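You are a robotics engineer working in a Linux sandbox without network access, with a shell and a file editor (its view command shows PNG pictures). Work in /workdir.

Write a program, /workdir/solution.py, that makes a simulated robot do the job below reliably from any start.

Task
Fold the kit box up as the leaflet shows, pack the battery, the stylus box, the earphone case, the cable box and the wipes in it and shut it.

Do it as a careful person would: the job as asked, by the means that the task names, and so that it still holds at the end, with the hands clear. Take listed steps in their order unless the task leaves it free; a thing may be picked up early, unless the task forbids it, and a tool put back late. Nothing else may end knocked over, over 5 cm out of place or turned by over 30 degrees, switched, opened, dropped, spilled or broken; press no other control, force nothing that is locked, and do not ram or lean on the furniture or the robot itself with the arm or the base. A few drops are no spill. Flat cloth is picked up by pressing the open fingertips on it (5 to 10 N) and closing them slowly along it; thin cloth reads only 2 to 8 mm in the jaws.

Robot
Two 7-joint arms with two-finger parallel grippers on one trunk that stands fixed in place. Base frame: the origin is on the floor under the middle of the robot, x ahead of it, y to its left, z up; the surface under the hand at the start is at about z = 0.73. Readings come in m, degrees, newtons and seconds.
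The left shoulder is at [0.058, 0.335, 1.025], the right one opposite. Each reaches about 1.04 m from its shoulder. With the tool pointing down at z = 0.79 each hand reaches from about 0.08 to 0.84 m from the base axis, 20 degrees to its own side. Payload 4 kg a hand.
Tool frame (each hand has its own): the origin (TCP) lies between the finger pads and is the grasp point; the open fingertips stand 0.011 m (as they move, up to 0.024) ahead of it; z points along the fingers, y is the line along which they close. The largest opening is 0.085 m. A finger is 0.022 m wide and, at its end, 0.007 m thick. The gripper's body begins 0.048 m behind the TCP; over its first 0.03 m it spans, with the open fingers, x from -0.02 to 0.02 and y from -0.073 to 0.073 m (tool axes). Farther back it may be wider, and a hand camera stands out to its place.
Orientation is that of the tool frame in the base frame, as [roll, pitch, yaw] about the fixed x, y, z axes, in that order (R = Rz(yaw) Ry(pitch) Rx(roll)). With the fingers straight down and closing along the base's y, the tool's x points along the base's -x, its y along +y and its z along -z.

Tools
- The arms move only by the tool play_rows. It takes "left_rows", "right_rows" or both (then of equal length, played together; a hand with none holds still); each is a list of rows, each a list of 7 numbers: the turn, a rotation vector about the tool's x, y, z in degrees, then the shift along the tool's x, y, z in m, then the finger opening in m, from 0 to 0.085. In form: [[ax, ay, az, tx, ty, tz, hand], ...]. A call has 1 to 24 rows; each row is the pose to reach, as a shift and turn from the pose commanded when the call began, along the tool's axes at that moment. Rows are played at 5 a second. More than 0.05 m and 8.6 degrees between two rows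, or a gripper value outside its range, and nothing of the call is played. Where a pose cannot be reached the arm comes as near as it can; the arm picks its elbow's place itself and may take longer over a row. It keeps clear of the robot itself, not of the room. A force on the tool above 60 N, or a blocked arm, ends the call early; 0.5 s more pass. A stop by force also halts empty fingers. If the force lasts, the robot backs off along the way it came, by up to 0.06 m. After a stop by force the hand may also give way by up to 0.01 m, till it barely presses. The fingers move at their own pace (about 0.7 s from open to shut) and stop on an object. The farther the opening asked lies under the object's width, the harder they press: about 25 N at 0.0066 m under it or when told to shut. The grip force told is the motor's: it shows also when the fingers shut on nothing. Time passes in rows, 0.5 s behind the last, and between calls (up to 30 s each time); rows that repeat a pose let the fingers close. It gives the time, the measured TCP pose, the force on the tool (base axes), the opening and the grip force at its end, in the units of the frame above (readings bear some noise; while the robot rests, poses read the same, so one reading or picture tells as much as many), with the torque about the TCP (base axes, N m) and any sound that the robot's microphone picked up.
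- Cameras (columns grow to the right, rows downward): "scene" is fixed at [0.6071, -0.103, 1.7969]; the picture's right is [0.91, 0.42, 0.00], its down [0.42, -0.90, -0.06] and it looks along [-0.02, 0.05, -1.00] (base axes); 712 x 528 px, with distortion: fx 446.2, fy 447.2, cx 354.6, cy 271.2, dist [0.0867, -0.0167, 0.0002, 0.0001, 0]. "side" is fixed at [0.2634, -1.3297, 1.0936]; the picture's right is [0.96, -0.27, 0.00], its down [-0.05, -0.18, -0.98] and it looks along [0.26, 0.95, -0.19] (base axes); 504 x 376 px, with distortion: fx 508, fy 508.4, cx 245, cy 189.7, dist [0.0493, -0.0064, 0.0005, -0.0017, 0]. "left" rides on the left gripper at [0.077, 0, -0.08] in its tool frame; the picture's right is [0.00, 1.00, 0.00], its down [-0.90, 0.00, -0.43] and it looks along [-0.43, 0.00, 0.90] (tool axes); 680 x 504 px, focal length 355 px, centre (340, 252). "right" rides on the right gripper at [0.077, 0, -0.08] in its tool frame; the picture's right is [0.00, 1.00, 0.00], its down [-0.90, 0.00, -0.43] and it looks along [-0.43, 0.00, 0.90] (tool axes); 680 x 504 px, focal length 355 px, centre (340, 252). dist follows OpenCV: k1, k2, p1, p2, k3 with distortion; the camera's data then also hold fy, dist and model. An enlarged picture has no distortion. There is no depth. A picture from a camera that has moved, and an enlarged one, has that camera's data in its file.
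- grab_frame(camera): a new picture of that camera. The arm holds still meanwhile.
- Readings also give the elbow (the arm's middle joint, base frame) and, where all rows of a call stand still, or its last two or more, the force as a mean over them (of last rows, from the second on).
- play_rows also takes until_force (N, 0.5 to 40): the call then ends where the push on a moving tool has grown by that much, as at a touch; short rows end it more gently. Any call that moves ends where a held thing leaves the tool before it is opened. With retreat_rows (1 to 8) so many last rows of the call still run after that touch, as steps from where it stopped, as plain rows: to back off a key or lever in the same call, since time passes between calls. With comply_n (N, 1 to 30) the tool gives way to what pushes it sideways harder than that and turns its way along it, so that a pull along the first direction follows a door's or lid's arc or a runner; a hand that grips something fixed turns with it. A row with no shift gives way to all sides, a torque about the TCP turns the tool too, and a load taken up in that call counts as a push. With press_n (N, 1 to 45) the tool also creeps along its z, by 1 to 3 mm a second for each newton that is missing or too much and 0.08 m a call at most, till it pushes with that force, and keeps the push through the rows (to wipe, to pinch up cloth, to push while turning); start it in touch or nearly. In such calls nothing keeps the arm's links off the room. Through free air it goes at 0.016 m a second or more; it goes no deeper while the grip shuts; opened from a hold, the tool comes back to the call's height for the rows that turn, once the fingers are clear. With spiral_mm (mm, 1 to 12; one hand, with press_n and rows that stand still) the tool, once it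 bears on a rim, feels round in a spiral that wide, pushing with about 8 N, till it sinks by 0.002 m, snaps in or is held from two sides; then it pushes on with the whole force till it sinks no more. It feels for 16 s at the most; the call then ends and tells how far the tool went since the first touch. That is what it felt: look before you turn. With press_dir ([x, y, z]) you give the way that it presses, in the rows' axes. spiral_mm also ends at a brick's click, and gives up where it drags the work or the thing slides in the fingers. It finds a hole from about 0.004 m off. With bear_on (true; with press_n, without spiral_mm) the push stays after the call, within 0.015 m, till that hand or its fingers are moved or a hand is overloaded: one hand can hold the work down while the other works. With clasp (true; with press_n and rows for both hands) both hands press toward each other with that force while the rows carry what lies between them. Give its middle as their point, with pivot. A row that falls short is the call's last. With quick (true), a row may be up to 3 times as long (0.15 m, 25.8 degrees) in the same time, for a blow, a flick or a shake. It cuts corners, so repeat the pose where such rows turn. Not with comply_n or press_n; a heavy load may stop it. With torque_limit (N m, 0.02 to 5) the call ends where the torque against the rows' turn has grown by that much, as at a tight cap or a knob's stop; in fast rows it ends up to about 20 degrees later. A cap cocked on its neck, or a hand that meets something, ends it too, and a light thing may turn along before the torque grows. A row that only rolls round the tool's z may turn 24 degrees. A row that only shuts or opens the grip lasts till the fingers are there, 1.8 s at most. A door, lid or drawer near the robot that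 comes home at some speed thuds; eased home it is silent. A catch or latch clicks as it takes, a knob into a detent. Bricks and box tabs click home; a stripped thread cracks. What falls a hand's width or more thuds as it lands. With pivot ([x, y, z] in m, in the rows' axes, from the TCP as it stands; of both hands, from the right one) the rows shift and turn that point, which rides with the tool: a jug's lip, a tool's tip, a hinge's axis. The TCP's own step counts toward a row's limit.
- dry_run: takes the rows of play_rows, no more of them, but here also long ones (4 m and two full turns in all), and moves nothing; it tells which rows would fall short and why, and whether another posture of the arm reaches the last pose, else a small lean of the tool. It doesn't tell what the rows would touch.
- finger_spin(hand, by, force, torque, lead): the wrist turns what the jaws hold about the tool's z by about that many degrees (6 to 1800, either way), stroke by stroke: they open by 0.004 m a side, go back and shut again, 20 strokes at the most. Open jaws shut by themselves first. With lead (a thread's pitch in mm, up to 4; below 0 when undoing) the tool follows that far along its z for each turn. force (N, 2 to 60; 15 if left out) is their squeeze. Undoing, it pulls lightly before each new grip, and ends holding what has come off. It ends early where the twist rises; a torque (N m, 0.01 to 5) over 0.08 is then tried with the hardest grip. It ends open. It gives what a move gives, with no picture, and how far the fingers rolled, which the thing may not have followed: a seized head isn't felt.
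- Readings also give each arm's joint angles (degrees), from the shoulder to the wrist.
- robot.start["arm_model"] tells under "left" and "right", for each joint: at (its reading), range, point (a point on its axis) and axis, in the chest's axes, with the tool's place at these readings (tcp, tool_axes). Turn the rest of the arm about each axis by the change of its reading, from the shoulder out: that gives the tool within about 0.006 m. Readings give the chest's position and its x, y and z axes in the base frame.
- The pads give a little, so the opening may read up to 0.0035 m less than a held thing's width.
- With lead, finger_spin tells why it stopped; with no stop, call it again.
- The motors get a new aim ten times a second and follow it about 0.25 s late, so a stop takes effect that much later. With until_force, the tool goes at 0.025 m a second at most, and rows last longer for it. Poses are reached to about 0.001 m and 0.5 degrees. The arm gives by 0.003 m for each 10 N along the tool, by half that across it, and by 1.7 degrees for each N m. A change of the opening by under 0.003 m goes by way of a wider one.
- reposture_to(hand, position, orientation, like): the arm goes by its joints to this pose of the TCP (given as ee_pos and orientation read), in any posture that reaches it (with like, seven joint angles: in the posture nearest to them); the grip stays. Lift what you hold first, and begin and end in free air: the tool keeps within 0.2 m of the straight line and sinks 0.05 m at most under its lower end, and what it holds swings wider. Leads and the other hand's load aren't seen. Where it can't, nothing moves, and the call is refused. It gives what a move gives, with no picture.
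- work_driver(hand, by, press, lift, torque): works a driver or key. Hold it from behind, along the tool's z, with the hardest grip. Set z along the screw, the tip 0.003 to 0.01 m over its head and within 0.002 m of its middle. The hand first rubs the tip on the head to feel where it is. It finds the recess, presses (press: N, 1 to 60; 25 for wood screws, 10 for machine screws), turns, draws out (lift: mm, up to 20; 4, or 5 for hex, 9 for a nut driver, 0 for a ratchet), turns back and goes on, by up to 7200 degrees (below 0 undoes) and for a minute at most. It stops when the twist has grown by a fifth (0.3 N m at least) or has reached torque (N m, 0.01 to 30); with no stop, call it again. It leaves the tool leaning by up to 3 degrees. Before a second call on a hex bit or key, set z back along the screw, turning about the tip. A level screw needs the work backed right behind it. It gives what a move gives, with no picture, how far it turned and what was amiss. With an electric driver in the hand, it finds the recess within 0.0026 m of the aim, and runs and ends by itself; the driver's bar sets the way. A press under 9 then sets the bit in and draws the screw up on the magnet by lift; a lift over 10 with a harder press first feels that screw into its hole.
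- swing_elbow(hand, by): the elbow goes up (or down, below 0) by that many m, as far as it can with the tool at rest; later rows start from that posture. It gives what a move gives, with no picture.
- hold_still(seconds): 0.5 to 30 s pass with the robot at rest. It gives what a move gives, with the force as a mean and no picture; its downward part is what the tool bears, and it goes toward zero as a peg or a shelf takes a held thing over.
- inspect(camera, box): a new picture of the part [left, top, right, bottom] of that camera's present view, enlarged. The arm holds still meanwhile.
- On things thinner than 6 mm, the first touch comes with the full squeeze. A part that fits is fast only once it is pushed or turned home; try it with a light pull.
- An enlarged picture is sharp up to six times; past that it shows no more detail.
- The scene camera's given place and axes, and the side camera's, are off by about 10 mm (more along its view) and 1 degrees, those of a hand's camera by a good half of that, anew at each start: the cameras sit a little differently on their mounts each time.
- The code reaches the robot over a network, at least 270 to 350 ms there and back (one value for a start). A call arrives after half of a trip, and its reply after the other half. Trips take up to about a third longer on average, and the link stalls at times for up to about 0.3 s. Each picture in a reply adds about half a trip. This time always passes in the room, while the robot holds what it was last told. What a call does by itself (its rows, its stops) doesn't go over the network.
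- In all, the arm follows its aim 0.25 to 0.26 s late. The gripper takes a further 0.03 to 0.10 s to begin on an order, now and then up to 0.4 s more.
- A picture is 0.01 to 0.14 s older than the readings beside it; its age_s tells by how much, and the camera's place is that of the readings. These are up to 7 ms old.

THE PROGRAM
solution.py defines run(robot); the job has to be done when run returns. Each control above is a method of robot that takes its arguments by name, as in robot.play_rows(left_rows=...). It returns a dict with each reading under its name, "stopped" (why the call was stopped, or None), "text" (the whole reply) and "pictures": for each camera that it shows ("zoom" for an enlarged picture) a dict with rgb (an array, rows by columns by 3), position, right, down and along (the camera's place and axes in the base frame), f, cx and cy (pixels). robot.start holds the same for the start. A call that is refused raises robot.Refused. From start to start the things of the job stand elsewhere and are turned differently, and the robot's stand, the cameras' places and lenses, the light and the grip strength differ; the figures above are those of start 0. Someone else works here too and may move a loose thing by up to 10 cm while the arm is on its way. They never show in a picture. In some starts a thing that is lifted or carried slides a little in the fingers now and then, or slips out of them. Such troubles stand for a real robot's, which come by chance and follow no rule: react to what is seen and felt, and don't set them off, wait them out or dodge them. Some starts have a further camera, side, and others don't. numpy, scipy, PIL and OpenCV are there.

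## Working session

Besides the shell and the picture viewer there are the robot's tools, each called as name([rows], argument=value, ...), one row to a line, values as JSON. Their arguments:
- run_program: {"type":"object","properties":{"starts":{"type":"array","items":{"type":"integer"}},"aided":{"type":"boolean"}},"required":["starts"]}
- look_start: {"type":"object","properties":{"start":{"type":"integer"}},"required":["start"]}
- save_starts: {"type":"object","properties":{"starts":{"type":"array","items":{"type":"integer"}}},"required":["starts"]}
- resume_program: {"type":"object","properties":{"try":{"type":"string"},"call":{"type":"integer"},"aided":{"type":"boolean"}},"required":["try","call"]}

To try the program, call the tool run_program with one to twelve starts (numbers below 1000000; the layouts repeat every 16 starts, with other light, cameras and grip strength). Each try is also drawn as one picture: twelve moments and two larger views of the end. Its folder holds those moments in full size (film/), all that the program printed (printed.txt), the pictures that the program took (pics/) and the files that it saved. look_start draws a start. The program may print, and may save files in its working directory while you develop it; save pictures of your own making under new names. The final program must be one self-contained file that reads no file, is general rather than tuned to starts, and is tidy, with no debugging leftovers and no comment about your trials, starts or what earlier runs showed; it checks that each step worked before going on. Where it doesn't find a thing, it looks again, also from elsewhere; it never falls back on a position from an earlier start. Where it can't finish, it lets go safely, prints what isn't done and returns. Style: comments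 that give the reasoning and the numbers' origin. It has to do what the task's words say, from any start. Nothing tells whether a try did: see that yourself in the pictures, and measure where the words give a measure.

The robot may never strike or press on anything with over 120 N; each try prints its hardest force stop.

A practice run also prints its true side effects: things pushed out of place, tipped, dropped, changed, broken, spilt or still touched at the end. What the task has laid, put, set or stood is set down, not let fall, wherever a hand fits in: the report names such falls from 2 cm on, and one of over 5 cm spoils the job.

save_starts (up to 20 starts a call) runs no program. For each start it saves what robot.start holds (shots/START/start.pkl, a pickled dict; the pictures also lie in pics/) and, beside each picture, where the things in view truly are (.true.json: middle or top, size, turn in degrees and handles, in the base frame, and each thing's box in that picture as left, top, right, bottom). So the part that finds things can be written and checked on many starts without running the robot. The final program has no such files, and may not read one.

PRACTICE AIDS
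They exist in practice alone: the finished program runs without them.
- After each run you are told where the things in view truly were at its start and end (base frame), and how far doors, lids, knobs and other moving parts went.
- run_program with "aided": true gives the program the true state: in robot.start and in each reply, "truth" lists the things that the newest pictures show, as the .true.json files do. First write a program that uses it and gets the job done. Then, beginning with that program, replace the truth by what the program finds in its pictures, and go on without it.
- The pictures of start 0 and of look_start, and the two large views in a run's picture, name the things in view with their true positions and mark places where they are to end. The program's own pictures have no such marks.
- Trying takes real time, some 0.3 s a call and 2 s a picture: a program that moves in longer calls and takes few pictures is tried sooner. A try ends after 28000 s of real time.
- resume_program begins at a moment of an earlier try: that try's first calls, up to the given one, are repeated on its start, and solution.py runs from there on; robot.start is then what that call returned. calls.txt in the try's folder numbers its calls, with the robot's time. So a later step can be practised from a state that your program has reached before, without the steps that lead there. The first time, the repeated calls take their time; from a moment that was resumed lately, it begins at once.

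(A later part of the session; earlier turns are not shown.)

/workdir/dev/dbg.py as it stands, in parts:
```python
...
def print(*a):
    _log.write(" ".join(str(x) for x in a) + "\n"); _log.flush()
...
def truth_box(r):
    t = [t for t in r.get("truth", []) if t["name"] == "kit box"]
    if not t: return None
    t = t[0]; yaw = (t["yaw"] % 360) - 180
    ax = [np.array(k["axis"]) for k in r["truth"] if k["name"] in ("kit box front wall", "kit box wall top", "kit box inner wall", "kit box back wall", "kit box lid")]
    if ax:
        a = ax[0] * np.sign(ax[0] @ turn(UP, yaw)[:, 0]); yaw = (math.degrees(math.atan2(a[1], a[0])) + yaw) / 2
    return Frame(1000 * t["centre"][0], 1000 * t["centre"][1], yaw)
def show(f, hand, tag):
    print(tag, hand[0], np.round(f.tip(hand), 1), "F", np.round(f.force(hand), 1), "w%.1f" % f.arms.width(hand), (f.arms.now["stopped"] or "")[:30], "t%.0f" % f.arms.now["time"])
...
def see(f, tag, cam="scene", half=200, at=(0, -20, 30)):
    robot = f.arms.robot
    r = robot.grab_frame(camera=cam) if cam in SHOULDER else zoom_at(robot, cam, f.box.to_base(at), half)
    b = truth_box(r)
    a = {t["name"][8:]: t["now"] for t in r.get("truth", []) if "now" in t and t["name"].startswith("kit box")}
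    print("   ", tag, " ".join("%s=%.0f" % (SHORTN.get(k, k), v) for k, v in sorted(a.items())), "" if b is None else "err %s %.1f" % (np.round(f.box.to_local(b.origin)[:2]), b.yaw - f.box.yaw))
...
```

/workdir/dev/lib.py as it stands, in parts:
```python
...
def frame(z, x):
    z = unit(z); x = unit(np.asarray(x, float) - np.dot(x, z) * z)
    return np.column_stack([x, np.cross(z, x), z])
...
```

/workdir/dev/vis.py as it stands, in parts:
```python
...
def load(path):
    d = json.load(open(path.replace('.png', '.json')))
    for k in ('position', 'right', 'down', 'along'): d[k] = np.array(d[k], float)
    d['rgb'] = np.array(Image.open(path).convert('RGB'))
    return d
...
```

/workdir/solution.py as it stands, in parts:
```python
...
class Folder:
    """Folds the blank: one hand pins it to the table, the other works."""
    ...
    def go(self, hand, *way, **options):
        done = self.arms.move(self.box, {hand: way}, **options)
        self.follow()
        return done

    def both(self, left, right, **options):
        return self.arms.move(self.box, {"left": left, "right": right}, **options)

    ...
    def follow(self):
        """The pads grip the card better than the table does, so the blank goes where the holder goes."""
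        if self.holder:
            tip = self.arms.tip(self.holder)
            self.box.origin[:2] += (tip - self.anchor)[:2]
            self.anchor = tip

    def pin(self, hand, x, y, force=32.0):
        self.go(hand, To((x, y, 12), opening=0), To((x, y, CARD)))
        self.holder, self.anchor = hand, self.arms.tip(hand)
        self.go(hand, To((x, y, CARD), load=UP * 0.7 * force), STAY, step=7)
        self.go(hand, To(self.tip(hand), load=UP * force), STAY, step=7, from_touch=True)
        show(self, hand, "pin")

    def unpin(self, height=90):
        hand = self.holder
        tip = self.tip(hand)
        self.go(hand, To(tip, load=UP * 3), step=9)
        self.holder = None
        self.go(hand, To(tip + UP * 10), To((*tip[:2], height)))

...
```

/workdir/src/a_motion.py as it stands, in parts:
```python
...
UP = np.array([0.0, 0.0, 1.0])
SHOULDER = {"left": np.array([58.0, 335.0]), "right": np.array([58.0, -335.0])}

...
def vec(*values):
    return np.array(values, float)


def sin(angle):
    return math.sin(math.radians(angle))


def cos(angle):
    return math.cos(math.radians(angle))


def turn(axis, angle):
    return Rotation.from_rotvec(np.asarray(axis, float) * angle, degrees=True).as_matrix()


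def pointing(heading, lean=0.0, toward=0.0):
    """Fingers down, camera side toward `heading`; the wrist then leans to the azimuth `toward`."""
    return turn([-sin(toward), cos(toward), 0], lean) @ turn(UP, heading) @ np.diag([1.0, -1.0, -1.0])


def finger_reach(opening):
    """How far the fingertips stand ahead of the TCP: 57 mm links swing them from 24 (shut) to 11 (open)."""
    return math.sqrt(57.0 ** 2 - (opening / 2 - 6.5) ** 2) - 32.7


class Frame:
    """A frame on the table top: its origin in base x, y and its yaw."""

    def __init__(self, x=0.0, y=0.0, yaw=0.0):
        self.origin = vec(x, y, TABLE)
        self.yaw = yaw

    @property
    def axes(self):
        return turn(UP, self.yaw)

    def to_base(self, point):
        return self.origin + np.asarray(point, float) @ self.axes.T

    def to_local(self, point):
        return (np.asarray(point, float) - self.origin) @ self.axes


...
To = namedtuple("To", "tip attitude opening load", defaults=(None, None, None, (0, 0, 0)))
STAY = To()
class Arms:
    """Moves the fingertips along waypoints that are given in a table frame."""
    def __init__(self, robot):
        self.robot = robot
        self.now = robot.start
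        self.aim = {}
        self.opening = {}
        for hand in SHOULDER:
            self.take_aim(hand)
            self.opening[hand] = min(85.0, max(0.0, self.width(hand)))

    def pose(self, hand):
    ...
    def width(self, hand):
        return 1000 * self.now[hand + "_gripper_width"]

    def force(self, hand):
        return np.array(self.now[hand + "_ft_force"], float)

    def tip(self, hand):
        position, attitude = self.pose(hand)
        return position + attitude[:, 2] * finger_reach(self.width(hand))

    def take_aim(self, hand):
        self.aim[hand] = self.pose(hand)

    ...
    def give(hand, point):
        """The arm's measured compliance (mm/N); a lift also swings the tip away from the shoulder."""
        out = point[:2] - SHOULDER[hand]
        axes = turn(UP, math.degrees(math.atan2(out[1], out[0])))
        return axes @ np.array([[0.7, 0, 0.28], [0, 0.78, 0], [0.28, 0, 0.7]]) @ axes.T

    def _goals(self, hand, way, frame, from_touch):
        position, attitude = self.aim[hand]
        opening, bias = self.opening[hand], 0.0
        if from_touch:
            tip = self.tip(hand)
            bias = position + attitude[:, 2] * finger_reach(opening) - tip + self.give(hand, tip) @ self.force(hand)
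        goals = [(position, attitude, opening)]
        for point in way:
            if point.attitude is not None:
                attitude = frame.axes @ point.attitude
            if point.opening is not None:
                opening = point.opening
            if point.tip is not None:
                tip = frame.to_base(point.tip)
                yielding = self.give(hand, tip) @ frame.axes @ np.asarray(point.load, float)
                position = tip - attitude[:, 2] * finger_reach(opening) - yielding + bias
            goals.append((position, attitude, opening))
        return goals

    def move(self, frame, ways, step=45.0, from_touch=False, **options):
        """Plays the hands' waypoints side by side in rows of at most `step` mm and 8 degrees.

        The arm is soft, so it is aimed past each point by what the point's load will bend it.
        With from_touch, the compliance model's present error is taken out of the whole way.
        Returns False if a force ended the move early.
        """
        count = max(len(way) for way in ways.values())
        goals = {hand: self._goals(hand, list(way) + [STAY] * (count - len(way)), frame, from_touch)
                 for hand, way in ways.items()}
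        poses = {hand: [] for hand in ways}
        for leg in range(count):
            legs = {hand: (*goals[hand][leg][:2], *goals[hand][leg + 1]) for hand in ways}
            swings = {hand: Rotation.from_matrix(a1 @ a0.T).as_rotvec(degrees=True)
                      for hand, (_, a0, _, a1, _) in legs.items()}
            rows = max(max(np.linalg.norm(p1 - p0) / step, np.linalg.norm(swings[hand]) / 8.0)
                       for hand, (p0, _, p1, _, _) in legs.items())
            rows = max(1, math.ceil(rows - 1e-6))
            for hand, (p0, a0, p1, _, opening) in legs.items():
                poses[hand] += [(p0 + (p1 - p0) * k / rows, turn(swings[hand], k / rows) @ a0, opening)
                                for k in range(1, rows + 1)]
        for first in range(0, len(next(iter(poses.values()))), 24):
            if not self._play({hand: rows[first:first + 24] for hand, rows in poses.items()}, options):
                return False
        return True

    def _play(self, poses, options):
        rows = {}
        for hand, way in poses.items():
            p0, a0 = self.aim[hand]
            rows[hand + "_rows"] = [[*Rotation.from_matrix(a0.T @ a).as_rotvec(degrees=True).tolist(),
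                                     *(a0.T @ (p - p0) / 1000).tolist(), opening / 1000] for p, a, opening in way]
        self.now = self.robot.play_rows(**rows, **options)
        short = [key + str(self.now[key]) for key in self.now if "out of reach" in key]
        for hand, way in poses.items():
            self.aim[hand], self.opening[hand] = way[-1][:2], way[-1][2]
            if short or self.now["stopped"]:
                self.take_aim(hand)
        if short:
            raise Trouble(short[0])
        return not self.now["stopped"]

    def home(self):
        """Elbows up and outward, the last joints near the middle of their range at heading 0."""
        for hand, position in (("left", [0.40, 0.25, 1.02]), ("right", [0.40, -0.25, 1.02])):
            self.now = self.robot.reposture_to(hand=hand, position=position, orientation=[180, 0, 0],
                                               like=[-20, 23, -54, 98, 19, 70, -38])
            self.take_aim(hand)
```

run_program(starts=[9,6,12,3], aided=true)

```text
start 9: the program ran to its end; ended at 202 s after 89 calls; force stops 0; side effects: kit box is still touched; kit box front is still touched; kit box inner is still touched; picture: runs/018_start9/film.png
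truly, at the start (base frame, m): kit box middle [0.531, -0.107, 0.731], turned 176.0 degrees; battery middle [0.468, 0.135, 0.739], turned -92.0 degrees; kit box inside top [0.531, -0.109, 0.733], turned 176.0 degrees; stylus box middle [0.417, 0.204, 0.738], turned -93.0 degrees; earphone case middle [0.603, 0.153, 0.739], turned -146.0 degrees; cable box middle [0.536, 0.283, 0.739], turned -73.0 degrees; wipes middle [0.727, 0.13, 0.738], turned 111.0 degrees; grey castor wheel middle [0.433, 0.308, 0.739], turned -90.0 degrees; castor body middle [0.574, 0.368, 0.757], turned -90.0 degrees; grey castor wheel middle [0.433, 0.392, 0.739], turned -90.0 degrees; kit box right side middle [0.392, -0.098, 0.731], turned to 0.0 degrees (shut 90.0, open 0.0); body rest middle [0.58, 0.368, 0.745], turned -90.0 degrees; kit box right front ear middle [0.399, 0.004, 0.731], turned to -0.0 degrees (shut 90.0, open 0.0); kit box front wall middle [0.538, -0.008, 0.731], turned to -0.0 degrees (shut 90.0, open 0.0); kit box right back ear middle [0.385, -0.196, 0.731], turned to 0.0 degrees (shut 90.0, open 0.0); kit box wall top middle [0.539, 0.018, 0.731], turned to -0.0 degrees (shut 90.0, open 0.0)
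truly, at the end (base frame, m): kit box middle [0.541, -0.151, 0.731], turned 177.0 degrees; battery middle [0.468, 0.135, 0.739], turned -92.0 degrees; kit box inside top [0.541, -0.152, 0.733], turned 177.0 degrees; stylus box middle [0.417, 0.204, 0.738], turned -93.0 degrees; earphone case middle [0.603, 0.153, 0.739], turned -146.0 degrees; cable box middle [0.536, 0.283, 0.739], turned -73.0 degrees; wipes middle [0.727, 0.13, 0.738], turned 111.0 degrees; kit box wall top middle [0.546, -0.037, 0.763], turned to 7.2 degrees (shut 90.0, open 0.0); kit box inner wall middle [0.547, -0.034, 0.787], turned to 40.7 degrees (shut 90.0, open 0.0); kit box front wall middle [0.545, -0.057, 0.746], turned to 39.6 degrees (shut 90.0, open 0.0); kit box back wall middle [0.536, -0.25, 0.731], turned to 0.0 degrees (shut 90.0, open 0.0); kit box left front ear middle [0.647, -0.069, 0.762], turned to 61.2 degrees (shut 90.0, open 0.0); kit box right front ear middle [0.442, -0.058, 0.762], turned to 60.0 degrees (shut 90.0, open 0.0); kit box left side middle [0.666, -0.157, 0.752], turned to 66.4 degrees (shut 90.0, open 0.0); kit box right side middle [0.415, -0.144, 0.752], turned to 64.9 degrees (shut 90.0, open 0.0); kit box right back ear middle [0.429, -0.233, 0.761], turned to 54.8 degrees (shut 90.0, open 0.0)
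truly, parts that move: kit box right side turns from 90 (shut) to 0 (open) degrees: 0 at the start, 0 to 143.4 on the way, 64.9 at the end; kit box right front ear turns from 90 (shut) to 0 (open) degrees: -0 at the start, -20.2 to 90 on the way, 60 at the end; kit box front wall turns from 90 (shut) to 0 (open) degrees: -0 at the start, -0.1 to 90.1 on the way, 39.6 at the end; kit box right back ear turns from 90 (shut) to 0 (open) degrees: 0 at the start, -20.1 to 55.2 on the way, 54.8 at the end; kit box wall top turns from 90 (shut) to 0 (open) degrees: -0 at the start, -0 to 18 on the way, 7.2 at the end; kit box right lid wing turns from 90 (shut) to 0 (open) degrees: 0 at the start, 0 to 0.2 on the way, 0.2 at the end; kit box lid turns from 90 (shut) to 0 (open) degrees: 0 at the start, -0.3 to 0 on the way, -0.3 at the end; kit box back wall turns from 90 (shut) to 0 (open) degrees: -0 at the start, -0 to 0.8 on the way, 0 at the end

start 6: the program ran to its end; ended at 48 s after 18 calls; force stops 1, the hardest at 60 N; side effects: kit box is still touched; picture: runs/018_start6/film.png
truly, at the start (base frame, m): kit box middle [0.478, -0.038, 0.731], turned 174.0 degrees; battery middle [0.391, 0.168, 0.739], turned -89.0 degrees; kit box inside top [0.478, -0.039, 0.733], turned 174.0 degrees; stylus box middle [0.393, 0.27, 0.738], turned -86.0 degrees; earphone case middle [0.516, 0.198, 0.739], turned -140.0 degrees; cable box middle [0.5, 0.298, 0.739], turned 143.0 degrees; wipes middle [0.6, 0.227, 0.738], turned -164.0 degrees; castor body middle [0.524, 0.417, 0.757], turned -90.0 degrees; body rest middle [0.53, 0.418, 0.745], turned -90.0 degrees; grey castor wheel middle [0.383, 0.358, 0.739], turned -90.0 degrees;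 grey castor wheel middle [0.383, 0.442, 0.739], turned -90.0 degrees; castor stem middle [0.383, 0.515, 0.758], turned -90.0 degrees; kit box back wall middle [0.469, -0.137, 0.731], turned to -0.0 degrees (shut 90.0, open 0.0); kit box left side middle [0.617, -0.051, 0.731], turned to 0.0 degrees (shut 90.0, open 0.0); kit box left back ear middle [0.607, -0.149, 0.731], turned to 0.0 degrees (shut 90.0, open 0.0); brake disc middle [0.367, 0.558, 0.752], turned -90.0 degrees
truly, at the end (base frame, m): kit box middle [0.498, -0.041, 0.731], turned 175.0 degrees; battery middle [0.391, 0.168, 0.739], turned -89.0 degrees; kit box inside top [0.498, -0.043, 0.733], turned 175.0 degrees; stylus box middle [0.393, 0.27, 0.738], turned -86.0 degrees; earphone case middle [0.516, 0.198, 0.739], turned -140.0 degrees; cable box middle [0.5, 0.298, 0.739], turned 143.0 degrees; wipes middle [0.6, 0.227, 0.738], turned -164.0 degrees; kit box right side middle [0.359, -0.029, 0.732], turned to 1.2 degrees (shut 90.0, open 0.0); kit box front wall middle [0.506, 0.058, 0.732], turned to 0.2 degrees (shut 90.0, open 0.0); kit box wall top middle [0.508, 0.084, 0.732], turned to -0.0 degrees (shut 90.0, open 0.0); kit box back wall middle [0.49, -0.14, 0.731], turned to 0.0 degrees (shut 90.0, open 0.0); kit box right back ear middle [0.351, -0.128, 0.732], turned to 0.4 degrees (shut 90.0, open 0.0); kit box right front ear middle [0.368, 0.072, 0.732], turned to 0.2 degrees (shut 90.0, open 0.0); kit box left side middle [0.637, -0.053, 0.732], turned to 0.2 degrees (shut 90.0, open 0.0); kit box inner wall middle [0.511, 0.109, 0.732], turned to -0.0 degrees (shut 90.0, open 0.0); kit box left front ear middle [0.645, 0.049, 0.732], turned to 0.2 degrees (shut 90.0, open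 0.0)
truly, parts that move: kit box back wall turns from 90 (shut) to 0 (open) degrees: -0 at the start, -0 to -0 on the way, 0 at the end; kit box left side turns from 90 (shut) to 0 (open) degrees: 0 at the start, 0 to 0.2 on the way, 0.2 at the end; kit box left back ear turns from 90 (shut) to 0 (open) degrees: 0 at the start, 0 to 0 on the way, 0 at the end; kit box front wall turns from 90 (shut) to 0 (open) degrees: -0 at the start, -0 to 0.3 on the way, 0.2 at the end; kit box inner wall turns from 90 (shut) to 0 (open) degrees: 0 at the start, 0 to 0 on the way, -0 at the end; kit box left front ear turns from 90 (shut) to 0 (open) degrees: -0 at the start, -0 to 0.2 on the way, 0.2 at the end; kit box lid turns from 90 (shut) to 0 (open) degrees: 0 at the start, 0 to 0 on the way, 0 at the end; kit box right lid wing turns from 90 (shut) to 0 (open) degrees: 0 at the start, 0 to 0 on the way, 0 at the end

start 12: the program ran to its end; ended at 23 s after 3 calls; force stops 0; side effects: none; picture: runs/018_start12/film.png
truly, at the start (base frame, m): kit box middle [0.6, -0.242, 0.731], turned -177.0 degrees; battery middle [0.477, -0.01, 0.739], turned -114.0 degrees; kit box inside top [0.6, -0.243, 0.733], turned -177.0 degrees; stylus box middle [0.503, 0.081, 0.738], turned 108.0 degrees; earphone case middle [0.752, -0.057, 0.739], turned -101.0 degrees; cable box middle [0.63, 0.084, 0.739], turned 135.0 degrees; wipes middle [0.746, 0.072, 0.738], turned 4.0 degrees; grey castor wheel middle [0.483, 0.158, 0.739], turned -90.0 degrees; castor body middle [0.624, 0.218, 0.757], turned -90.0 degrees; grey castor wheel middle [0.483, 0.242, 0.739], turned -90.0 degrees; body rest middle [0.63, 0.218, 0.745], turned -90.0 degrees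; castor stem middle [0.483, 0.315, 0.758], turned -90.0 degrees; kit box right side middle [0.461, -0.249, 0.731], turned to 0.0 degrees (shut 90.0, open 0.0); kit box right back ear middle [0.467, -0.348, 0.731], turned to 0.0 degrees (shut 90.0, open 0.0); brake disc middle [0.467, 0.358, 0.752], turned -90.0 degrees; kit box right front ear middle [0.456, -0.147, 0.731], turned to -0.0 degrees (shut 90.0, open 0.0)
truly, at the end (base frame, m): kit box middle [0.6, -0.242, 0.731], turned -177.0 degrees; battery middle [0.477, -0.01, 0.739], turned -114.0 degrees; kit box inside top [0.6, -0.243, 0.733], turned -177.0 degrees; stylus box middle [0.503, 0.081, 0.738], turned 108.0 degrees; earphone case middle [0.752, -0.057, 0.739], turned -101.0 degrees; cable box middle [0.63, 0.084, 0.739], turned 135.0 degrees; wipes middle [0.746, 0.072, 0.738], turned 4.0 degrees; kit box right side middle [0.461, -0.249, 0.731], turned to 0.0 degrees (shut 90.0, open 0.0); kit box front wall middle [0.595, -0.142, 0.731], turned to -0.0 degrees (shut 90.0, open 0.0); kit box right back ear middle [0.467, -0.348, 0.731], turned to 0.0 degrees (shut 90.0, open 0.0); kit box wall top middle [0.594, -0.117, 0.731], turned to -0.0 degrees (shut 90.0, open 0.0); kit box right front ear middle [0.456, -0.147, 0.731], turned to -0.0 degrees (shut 90.0, open 0.0); kit box inner wall middle [0.592, -0.091, 0.731], turned to 0.0 degrees (shut 90.0, open 0.0); kit box left side middle [0.739, -0.234, 0.731], turned to 0.0 degrees (shut 90.0, open 0.0); kit box left front ear middle [0.734, -0.133, 0.731], turned to -0.0 degrees (shut 90.0, open 0.0); kit box back wall middle [0.606, -0.341, 0.731], turned to -0.0 degrees (shut 90.0, open 0.0)
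truly, parts that move: kit box right side turns from 90 (shut) to 0 (open) degrees: 0 at the start, 0 to 0 on the way, 0 at the end; kit box right back ear turns from 90 (shut) to 0 (open) degrees: 0 at the start, 0 to 0 on the way, 0 at the end; kit box right front ear turns from 90 (shut) to 0 (open) degrees: -0 at the start, -0 to -0 on the way, -0 at the end; kit box front wall turns from 90 (shut) to 0 (open) degrees: -0 at the start, -0 to -0 on the way, -0 at the end; kit box wall top turns from 90 (shut) to 0 (open) degrees: -0 at the start, -0 to -0 on the way, -0 at the end; kit box inner wall turns from 90 (shut) to 0 (open) degrees: 0 at the start, 0 to 0 on the way, 0 at the end; kit box left side turns from 90 (shut) to 0 (open) degrees: 0 at the start, 0 to 0 on the way, 0 at the end; kit box left front ear turns from 90 (shut) to 0 (open) degrees: -0 at the start, -0 to -0 on the way, -0 at the end

start 3: the program ran to its end; ended at 30 s after 7 calls; force stops 0; side effects: kit box is still touched; picture: runs/018_start3/film.png
truly, at the start (base frame, m): kit box middle [0.402, -0.209, 0.731], turned -166.0 degrees; battery middle [0.549, 0.173, 0.739], turned -103.0 degrees; kit box inside top [0.403, -0.211, 0.733], turned -166.0 degrees; stylus box middle [0.253, 0.014, 0.738], turned -166.0 degrees; earphone case middle [0.331, 0.02, 0.739], turned 11.0 degrees; cable box middle [0.418, 0.169, 0.739], turned -90.0 degrees; wipes middle [0.529, 0.039, 0.738], turned 27.0 degrees; castor body middle [0.424, 0.268, 0.757], turned -90.0 degrees; body rest middle [0.43, 0.268, 0.745], turned -90.0 degrees; kit box left back ear middle [0.561, -0.271, 0.731], turned to 0.0 degrees (shut 90.0, open 0.0); kit box left side middle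 [0.537, -0.175, 0.731], turned to 0.0 degrees (shut 90.0, open 0.0); kit box back wall middle [0.426, -0.306, 0.731], turned to -0.0 degrees (shut 90.0, open 0.0); leaflet middle [0.715, -0.159, 0.863], turned -93.0 degrees; kit box left lid wing middle [0.575, -0.368, 0.731], turned to 0.0 degrees (shut 90.0, open 0.0); kit box lid middle [0.449, -0.397, 0.731], turned to 0.0 degrees (shut 90.0, open 0.0); kit box left front ear middle [0.512, -0.077, 0.731], turned to -0.0 degrees (shut 90.0, open 0.0)
truly, at the end (base frame, m): kit box middle [0.402, -0.209, 0.731], turned -166.0 degrees; battery middle [0.549, 0.173, 0.739], turned -103.0 degrees; kit box inside top [0.403, -0.211, 0.733], turned -166.0 degrees; stylus box middle [0.253, 0.014, 0.738], turned -166.0 degrees; earphone case middle [0.331, 0.02, 0.739], turned 11.0 degrees; cable box middle [0.418, 0.169, 0.739], turned -90.0 degrees; wipes middle [0.529, 0.039, 0.738], turned 27.0 degrees; kit box front wall middle [0.378, -0.113, 0.731], turned to 0.0 degrees (shut 90.0, open 0.0); kit box left side middle [0.537, -0.176, 0.731], turned to 0.0 degrees (shut 90.0, open 0.0); kit box wall top middle [0.372, -0.088, 0.732], turned to -0.0 degrees (shut 90.0, open 0.0); kit box back wall middle [0.427, -0.306, 0.731], turned to 0.0 degrees (shut 90.0, open 0.0); kit box right side middle [0.267, -0.243, 0.731], turned to 0.0 degrees (shut 90.0, open 0.0); kit box left front ear middle [0.512, -0.077, 0.732], turned to 0.0 degrees (shut 90.0, open 0.0); kit box inner wall middle [0.366, -0.064, 0.732], turned to -0.0 degrees (shut 90.0, open 0.0); kit box right back ear middle [0.292, -0.339, 0.731], turned to 0.0 degrees (shut 90.0, open 0.0); kit box left back ear middle [0.561, -0.271, 0.731],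 turned to 0.0 degrees (shut 90.0, open 0.0)
truly, parts that move: kit box left back ear turns from 90 (shut) to 0 (open) degrees: 0 at the start, 0 to 0 on the way, 0 at the end; kit box left side turns from 90 (shut) to 0 (open) degrees: 0 at the start, 0 to 0 on the way, 0 at the end; kit box back wall turns from 90 (shut) to 0 (open) degrees: -0 at the start, -0 to -0 on the way, 0 at the end; kit box left lid wing turns from 90 (shut) to 0 (open) degrees: 0 at the start, 0 to 0 on the way, 0 at the end; kit box lid turns from 90 (shut) to 0 (open) degrees: 0 at the start, 0 to 0 on the way, 0 at the end; kit box left front ear turns from 90 (shut) to 0 (open) degrees: -0 at the start, -0 to -0 on the way, 0 at the end; kit box right side turns from 90 (shut) to 0 (open) degrees: 0 at the start, 0 to 0 on the way, 0 at the end; kit box front wall turns from 90 (shut) to 0 (open) degrees: -0 at the start, -0 to -0 on the way, 0 at the end
```

```bash
cd /workdir; dev/last
```

```text
== runs/018_start12
TROUBLE left hand out of reach, approached as far as the arm canrow 13 (row 13: joint 4 at its end (1 is at the shoulder); short by 0.03 m and 1.0 degrees)
== runs/018_start3
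pin l [37.7  8.8  2.6] F [ 0.9  0.1 29.3] w0.0  t28
TROUBLE right hand out of reach, approached as far as the arm canrow 1 (row 1: joint 4 at its end (1 is at the shoulder); short by 0.014 m and 0.0 degrees)
== runs/018_start6
pin l [32.4  8.6  2.8] F [ 0.5  0.1 31.5] w0.0  t24
STOP stopped in row 11 (left hand): the force on the tool passed its limit at 60 N (the readings are from after the stop); the commanded pose is now the measured one
edge r [-165.8   -8.    -0. ] F [-0.6 -0.1  1.2] w0.0 stopped in row 11 (left hand): t29
edge r [-152.8   -7.    -0. ] F [-2.8 -0.8  1.9] w0.0  t35
edge r [-150.4   -7.1   -0. ] F [-2.9 -1.1  1.9] w0.0  t40
edge r [-150.5   -7.1    0.1] F [-2.7 -0.6  1.5] w0.0  t46
TROUBLE a flap could not be lifted off the table
== runs/018_start9
pin l [36.5  8.5  2.8] F [ 1.4 -2.1 30. ] w0.1  t26
edge r [-163.7   -7.8    0.2] F [-14.2   0.8   2.7] w0.0  t31
arc r [-154.    -9.2   30.6] F [-10.3  -0.8   4.2] w0.0  t34
crease r [-93.6  -8.2  12.6] F [-0.6 -0.  -0.2] w0.0  t48
edge r [-166.4   -9.1    1.6] F [-19.3  -1.1   6.2] w0.0  t54
arc r [-147.7   -9.7   29.4] F [-4.1 -0.1 -1.2] w0.0  t56
crease r [-94.8  -5.4  18.1] F [-4.3  1.6 11.7] w0.0  t70
    side RBE=55 RS=82 err [ 6. -3.] 2.9
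pin l [-33.    8.8   2.8] F [ 0.  -0.4 32.5] w0.1  t90
edge r [172.  -10.6  -0.1] F [24.5  0.   6. ] w0.0  t94
arc r [153.  -11.   33.6] F [11.8 -2.7  6. ] w0.0  t97
crease r [97.6 -6.6 17.6] F [10.9  3.   9.8] w0.0  t112
    side LBE=46 LS=85 RBE=55 RFE=-6 RS=82 err [ 2. -4.] 1.9
pin r [  1.6 -46.5   6. ] F [-1.3 -0.6 33. ] w0.0  t129
edge l [ -0.1 171.9  -0.1] F [-0.5 18.   3.6] w0.1  t147
arc l [ -0.1 169.6  26.7] F [ 1.8 17.5  5.2] w0.1  t149
crease l [ -0.5 112.6  31.3] F [ 0.  -0.2  0. ] w0.1  t154
edge l [  1.6 177.8  -0. ] F [-0.9 22.9  4. ] w0.1  t160
arc l [  1.5 164.   29.3] F [ 4.2 16.2  8. ] w0.1  t163
crease l [  3.3 115.2  34.1] F [1.  3.2 5. ] w0.1  t168
pinch l [  2.6 129.6  20.5] F [0.9 1.8 2.1] w3.3  t174
    pinch IW=81 LBE=46 LFE=46 RBE=55 RFE=41 RS=83 WT=9 err [1. 1.] 2.1
up l [ 4.4 77.  71. ] F [ 3.6  6.2 -0.7] w3.3  t177
    up BW=1 FW=90 IW=-1 LBE=46 LFE=90 RBE=55 RFE=90 RS=62 WT=2 err [1. 1.] 2.1
over l [ 1.3 77.4 74.2] F [0.8 1.3 2.5] w44.6  t184
    over BW=1 FW=81 IW=54 LBE=46 LFE=87 RBE=55 RFE=87 RS=67 WT=8 err [1. 2.] 2.1
flat l [ 1.5 70.5 53.5] F [ 0.9  3.  13.9] w50.5  t186
    flat BW=1 FW=69 IW=76 LBE=46 LFE=81 RBE=55 RFE=81 RS=71 WT=12 err [1. 2.] 2.1
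STOP stopped in row 5 (left hand): the held thing left the tool; the commanded pose is now the measured one
down l [ 1.5 96.5 17.1] F [0.7 0.8 0.9] w45.6 stopped in row 5 (left hand):  t189
    down FW=26 IW=39 LBE=46 LFE=53 RBE=55 RFE=53 RS=72 WT=6 err [  0. -22.] 1.9
shut 34 l [ 1.6 73.7 16.2] F [1.  4.  3.4] w35.5  t191
    shut FW=30 IW=56 LFE=54 LS=69 RBE=55 RFE=54 RS=69 WT=8 err [ -0. -31.] 1.9
shut 24 l [ 1.6 73.4 16.1] F [0.6 4.2 3. ] w25.6  t193
    shut FW=31 IW=54 LFE=55 LS=68 RBE=55 RFE=55 RS=68 WT=8 err [ -0. -36.] 1.9
shut 14 l [ 1.9 72.  19.8] F [-0.4  5.3  7.7] w19.2  t196
    shut FW=36 IW=48 LFE=57 LS=65 RBE=55 RFE=57 RS=65 WT=10 err [ -1. -38.] 1.1
shut 0 l [ 2.2 71.2 22.3] F [-0.9  4.  11.1] w15.8  t198
    shut FW=39 IW=46 LFE=59 LS=64 RBE=55 RFE=58 RS=63 WT=13 err [ -1. -38.] 1.1
    free FW=40 IW=41 LFE=61 LS=66 RBE=55 RFE=60 RS=65 WT=7 err [  0. -38.] 1.1
```

```bash
cd /workdir
python3 - <<'E'
s=open('src/a_motion.py').read()
s=s.replace('''class Frame:''','''def lowest_corner(attitude, opening):
    """How far below the middle of the fingertips their lowest corner lies (pads 22 mm wide, 6 thick)."""
    return 11 * abs(attitude[2, 0]) + (6 + opening / 2) * abs(attitude[2, 1])


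def lean_for_reach(hand, tip, attitude):
    """Leans the tool about its tip just enough to keep the wrist 265 to 705 mm from the shoulder.

    The arm's own limits, from its model, are 243 and 735 mm; the wrist lies 333 mm behind the tip.
    """
    out = tip[:2] - SHOULDER[hand][:2]
    axis = vec(-out[1], out[0], 0) / np.linalg.norm(out)
    for _ in range(100):
        span = np.linalg.norm(tip - 333 * attitude[:, 2] - SHOULDER[hand])
        if 265 <= span <= 705:
            break
        attitude = turn(axis, 0.5 if span < 265 else -0.5) @ attitude
    return attitude


class Frame:''')
s=s.replace('SHOULDER = {"left": np.array([58.0, 335.0]), "right": np.array([58.0, -335.0])}','SHOULDER = {"left": np.array([58.0, 335.0, 1025.0]), "right": np.array([58.0, -335.0, 1025.0])}')
s=s.replace("out = point[:2] - SHOULDER[hand]\n","out = point - SHOULDER[hand]\n")
s=s.replace('''        return position + attitude[:, 2] * finger_reach(self.width(hand))
''','''        opening = self.width(hand)
        return position + attitude[:, 2] * finger_reach(opening) - UP * lowest_corner(attitude, opening)
''')
a=s.index("    def _goals"); b=s.index("    def move(")
s=s[:a]+'''    def _goals(self, hand, way, frame, from_touch):
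        position, attitude = self.aim[hand]
        opening, bias = self.opening[hand], 0.0

        def aim_for(tip, load):
            middle = tip + UP * lowest_corner(attitude, opening)
            return middle - attitude[:, 2] * finger_reach(opening) - self.give(hand, tip) @ load

        if from_touch:
            bias = position - aim_for(self.tip(hand), self.force(hand))
        goals = [(position, attitude, opening)]
        for point in way:
            if point.attitude is not None:
                self.wanted[hand] = frame.axes @ point.attitude
            if point.opening is not None:
                opening = point.opening
            if point.tip is not None:
                tip = frame.to_base(point.tip)
                attitude = lean_for_reach(hand, tip, self.wanted[hand])
                position = aim_for(tip, frame.axes @ np.asarray(point.load, float)) + bias
            goals.append((position, attitude, opening))
        return goals

'''+s[b:]
s=s.replace('''        self.aim = {}
        self.opening = {}
''','''        self.aim, self.wanted, self.opening = {}, {}, {}
''').replace('''            self.take_aim(hand)
            self.opening[hand] = min''','''            self.take_aim(hand)
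            self.wanted[hand] = self.aim[hand][1]
            self.opening[hand] = min''').replace('''like=[-20, 23, -54, 98, 19, 70, -38])
            self.take_aim(hand)
''','''like=[-20, 23, -54, 98, 19, 70, -38])
            self.take_aim(hand)
            self.wanted[hand] = pointing(0)
''')
s=s.replace('''            if short or self.now["stopped"]:
                self.take_aim(hand)
''','''        if short or self.now["stopped"]:
            for hand in SHOULDER:
                self.take_aim(hand)
''')
open('src/a_motion.py','w').write(s)
E
cat > dev/e7.py <<'E'
def job(robot):
    arms = Arms(robot); f = Folder(arms, truth_box(robot.start))
    arms.home()
    f.both([To((35, 0, 120), pointing(0, 15, 90), 0)], [To((-175, 0, 120), pointing(90), 0)])
    for F in (15, 25, 35):
        f.pin("left", 35, 0, F)
        for dx in (15, -15):
            t = f.tip("left")
            f.go("left", To(t + (dx, 0, 0), load=(-np.sign(dx) * 0.3 * F, 0, F)), STAY, step=5, from_touch=True); show(f, "left", "drag")
            see(f, "drag", "right")
        f.unpin(20)
    f.pin("left", 35, 0, 25)
    e = vec(-167.5, 0, 0); n = vec(1, 0, 0)
    f.go("right", To(e - 9 * n + UP * 8), To(e - 9 * n, load=UP * 4), To(e, load=UP * 5 - n * 2))
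    for P in (10, 15, 20, 25, 30, 35):
        t = f.tip("left")
        f.both([To(t, load=UP * 25 + n * (P - 4))], [To(f.tip("right"), load=UP * 4 - n * P), STAY], step=3, from_touch=True); f.follow()
        show(f, "left", "push %d" % P); show(f, "right", "     "); see(f, "", "right")
        if arms.now["stopped"]: print(arms.now["text"]); break
E
dev/mk e7
```

```text
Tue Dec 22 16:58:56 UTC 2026
```

run_program(starts=[6], aided=true)

```text
start 6: the program ran to its end; ended at 74 s after 46 calls; force stops 1, the hardest at 60 N; side effects: kit box is still touched; kit box right side is still touched; picture: runs/019_start6/film.png
truly, at the start (base frame, m): kit box middle [0.478, -0.038, 0.731], turned 174.0 degrees; battery middle [0.391, 0.168, 0.739], turned -89.0 degrees; kit box inside top [0.478, -0.039, 0.733], turned 174.0 degrees; stylus box middle [0.393, 0.27, 0.738], turned -86.0 degrees; earphone case middle [0.516, 0.198, 0.739], turned -140.0 degrees; cable box middle [0.5, 0.298, 0.739], turned 143.0 degrees; wipes middle [0.6, 0.227, 0.738], turned -164.0 degrees; castor body middle [0.524, 0.417, 0.757], turned -90.0 degrees; body rest middle [0.53, 0.418, 0.745], turned -90.0 degrees; grey castor wheel middle [0.383, 0.358, 0.739], turned -90.0 degrees; grey castor wheel middle [0.383, 0.442, 0.739], turned -90.0 degrees; castor stem middle [0.383, 0.515, 0.758], turned -90.0 degrees; kit box back wall middle [0.469, -0.137, 0.731], turned to -0.0 degrees (shut 90.0, open 0.0); kit box left side middle [0.617, -0.051, 0.731], turned to 0.0 degrees (shut 90.0, open 0.0); kit box left back ear middle [0.607, -0.149, 0.731], turned to 0.0 degrees (shut 90.0, open 0.0); brake disc middle [0.367, 0.558, 0.752], turned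 -90.0 degrees
truly, at the end (base frame, m): kit box middle [0.481, -0.039, 0.731], turned 175.0 degrees; battery middle [0.391, 0.168, 0.739], turned -89.0 degrees; kit box inside top [0.481, -0.041, 0.733], turned 175.0 degrees; stylus box middle [0.393, 0.27, 0.738], turned -86.0 degrees; earphone case middle [0.516, 0.198, 0.739], turned -140.0 degrees; cable box middle [0.5, 0.298, 0.739], turned 143.0 degrees; wipes middle [0.6, 0.227, 0.738], turned -164.0 degrees; kit box right side middle [0.342, -0.026, 0.731], turned to 0.0 degrees (shut 90.0, open 0.0); kit box front wall middle [0.49, 0.06, 0.732], turned to 0.5 degrees (shut 90.0, open 0.0); kit box right front ear middle [0.352, 0.075, 0.732], turned to 0.3 degrees (shut 90.0, open 0.0); kit box right back ear middle [0.333, -0.124, 0.732], turned to 0.9 degrees (shut 90.0, open 0.0); kit box back wall middle [0.471, -0.138, 0.732], turned to 0.4 degrees (shut 90.0, open 0.0); kit box wall top middle [0.493, 0.085, 0.732], turned to -0.0 degrees (shut 90.0, open 0.0); kit box left side middle [0.619, -0.052, 0.732], turned to 0.5 degrees (shut 90.0, open 0.0); kit box inner wall middle [0.495, 0.111, 0.732], turned to -0.0 degrees (shut 90.0, open 0.0); kit box left front ear middle [0.629, 0.049, 0.732], turned to 0.3 degrees (shut 90.0, open 0.0)
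truly, parts that move: kit box back wall turns from 90 (shut) to 0 (open) degrees: -0 at the start, -0 to 0.4 on the way, 0.4 at the end; kit box left side turns from 90 (shut) to 0 (open) degrees: 0 at the start, 0 to 0.5 on the way, 0.5 at the end; kit box left back ear turns from 90 (shut) to 0 (open) degrees: 0 at the start, 0 to 0.6 on the way, 0.6 at the end; kit box front wall turns from 90 (shut) to 0 (open) degrees: -0 at the start, -0 to 0.5 on the way, 0.5 at the end; kit box inner wall turns from 90 (shut) to 0 (open) degrees: 0 at the start, 0 to 0 on the way, -0 at the end; kit box left front ear turns from 90 (shut) to 0 (open) degrees: -0 at the start, -0 to 0.3 on the way, 0.3 at the end; kit box lid turns from 90 (shut) to 0 (open) degrees: 0 at the start, 0 to 0 on the way, 0 at the end; kit box right lid wing turns from 90 (shut) to 0 (open) degrees: 0 at the start, 0 to 0 on the way, 0 at the end
```

```bash
cd /workdir; dev/last
```

```text
== runs/019_start6
pin l [32.9 -2.5  1.3] F [ 0.2 -0.4 14.1] w0.0  t25
drag l [32.9 -2.5  1.2] F [-7.3  0.3 16.5] w0.0  t27
    drag err [-1. -0.] -0.0
drag l [32.9 -2.5  1.2] F [ 5.6 -0.  14.7] w0.0  t29
    drag err [ 1. -2.] 0.0
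pin l [33.5 -4.6  1.1] F [-0.1 -0.8 22.6] w0.0  t36
drag l [33.5 -4.6  1.2] F [-9.9  1.1 26.3] w0.0  t38
    drag err [-0. -2.] 0.0
drag l [33.5 -4.6  0.9] F [ 9.7  0.9 26.6] w0.0  t41
    drag err [ 1. -2.] 0.0
pin l [34.  -2.3  0.6] F [-0.1  0.6 36.2] w0.0  t48
STOP stopped in row 5 (left hand): the force on the tool passed its limit at 60 N (the readings are from after the stop); the commanded pose is now the measured one
drag l [34.  -2.3  2. ] F [-1.   0.6  2.2] w0.0 stopped in row 5 (left hand):  t50
    drag LBE=1 err [ 2. -2.] 0.0
drag l [34.  -2.3  0.8] F [13.  -0.5 37. ] w0.0  t53
    drag LBE=1 err [ 3. -3.] 0.5
pin l [35.  -0.6  1. ] F [ 0.3  0.2 26.2] w0.0  t60
push 10 l [35.  -0.6  1. ] F [ 5.  -0.8 24.5] w0.0  t64
      r [-163.3   -1.1    0.1] F [-3.4  0.2  0.3] w0.0  t64
     err [ 4. -3.] 0.5
push 15 l [35.  -0.6  0.9] F [11.1 -1.9 25. ] w0.0  t66
      r [-162.4   -1.    -0. ] F [-13.1   0.8   2.7] w0.0  t66
     err [ 4. -3.] 0.5
push 20 l [35.  -0.6  1.1] F [13.3 -0.2 26.3] w0.0  t68
      r [-160.7   -1.3   -0.1] F [-19.3   0.6   5. ] w0.0  t68
     err [ 5. -3.] 0.5
push 25 l [35.  -0.6  0.9] F [14.2  1.1 27.4] w0.0  t69
      r [-156.1   -1.1   -0.1] F [-24.2  -1.5   0.3] w0.0  t69
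     err [ 9. -3.] 0.5
push 30 l [35.  -0.6  0.8] F [14.5  0.2 29. ] w0.0  t71
      r [-146.2   -0.5   -0.3] F [-28.3   0.6   5.1] w0.0  t71
     err [19. -2.] 0.8
push 35 l [35.  -0.6  0.8] F [14.9  1.9 31.2] w0.0  t74
      r [-131.    -0.1   -0. ] F [-28.3  -1.3   3.8] w0.0  t74
     RBE=1 err [34. -1.] 0.8
```

```bash
cd /workdir
python3 - <<'E'
import sys,json,glob,pickle,math; sys.path.insert(0,'dev'); from vis import *
for n in range(16):
    T={}
    for f in glob.glob(f'shots/{n}/pics/*.true.json'):
        L=json.load(open(f)); L=L if isinstance(L,list) else L.get('things',L)
        for t in L: T.setdefault(t['name'],t)
    b=T['kit box']; yaw=b['yaw']%360-180
    cb=T.get('castor body',T.get('body rest'))
    lf=T.get('leaflet')
    c,s=math.cos(math.radians(yaw)),math.sin(math.radians(yaw))
    ex=cb['centre'][0] if cb else float('nan'); ey=cb['centre'][1] if cb else float('nan')
    print(n,'box',b['centre'][:2],round(yaw),'castor',cb and cb['centre'][:2],'| rel castor: box x %.0f y %.0f near %.0f far %.0f'%(1000*(b['centre'][0]-ex),1000*(b['centre'][1]-ey),1000*(b['centre'][0]-ex)-161.5*c,1000*(b['centre'][0]-ex)+161.5*c), lf and ('leaflet',round(1000*(lf['centre'][0]-ex)),round(1000*(lf['centre'][1]-ey)),lf['centre'][2],lf['yaw'],lf['size'],lf.get('tilt')))
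E
```

```text
0 box [0.548, -0.179] 19 castor [0.574, 0.318] | rel castor: box x -26 y -497 near -179 far 127 None
1 box [0.535, -0.252] -15 castor [0.574, 0.218] | rel castor: box x -39 y -470 near -195 far 117 None
2 box [0.407, -0.14] 25 castor [0.424, 0.368] | rel castor: box x -17 y -508 near -163 far 129 ('leaflet', 288, -336, 0.863, -89.0, [0.42, 0.193, 0.265], 0)
3 box [0.402, -0.209] 14 castor [0.424, 0.268] | rel castor: box x -22 y -477 near -179 far 135 ('leaflet', 291, -427, 0.863, -93.0, [0.42, 0.193, 0.265], 0)
4 box [0.476, -0.128] 2 castor [0.474, 0.317] | rel castor: box x 2 y -445 near -159 far 163 None
5 box [0.458, -0.152] 24 castor [0.524, 0.318] | rel castor: box x -66 y -470 near -214 far 82 None
6 box [0.478, -0.038] -6 castor [0.524, 0.417] | rel castor: box x -46 y -455 near -207 far 115 None
7 box [0.422, -0.123] -5 castor [0.474, 0.367] | rel castor: box x -52 y -490 near -213 far 109 ('leaflet', 253, 203, 0.863, -90.0, [0.42, 0.193, 0.265], 0)
8 box [0.446, -0.06] -10 castor [0.524, 0.418] | rel castor: box x -78 y -478 near -237 far 81 None
9 box [0.531, -0.107] -4 castor [0.574, 0.368] | rel castor: box x -43 y -475 near -204 far 118 None
10 box [0.5, -0.119] 13 castor [0.524, 0.367] | rel castor: box x -24 y -486 near -181 far 133 None
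11 box [0.43, -0.067] 3 castor [0.474, 0.417] | rel castor: box x -44 y -484 near -205 far 117 ('leaflet', 277, -394, 0.863, -97.0, [0.42, 0.193, 0.265], 0)
12 box [0.6, -0.242] 3 castor [0.624, 0.218] | rel castor: box x -24 y -460 near -185 far 137 None
13 box [0.491, -0.204] -3 castor [0.574, 0.268] | rel castor: box x -83 y -472 near -244 far 78 None
14 box [0.559, -0.154] 0 castor [0.624, 0.268] | rel castor: box x -65 y -422 near -226 far 97 None
15 box [0.46, -0.09] 17 castor [0.524, 0.368] | rel castor: box x -64 y -458 near -218 far 90 None
```

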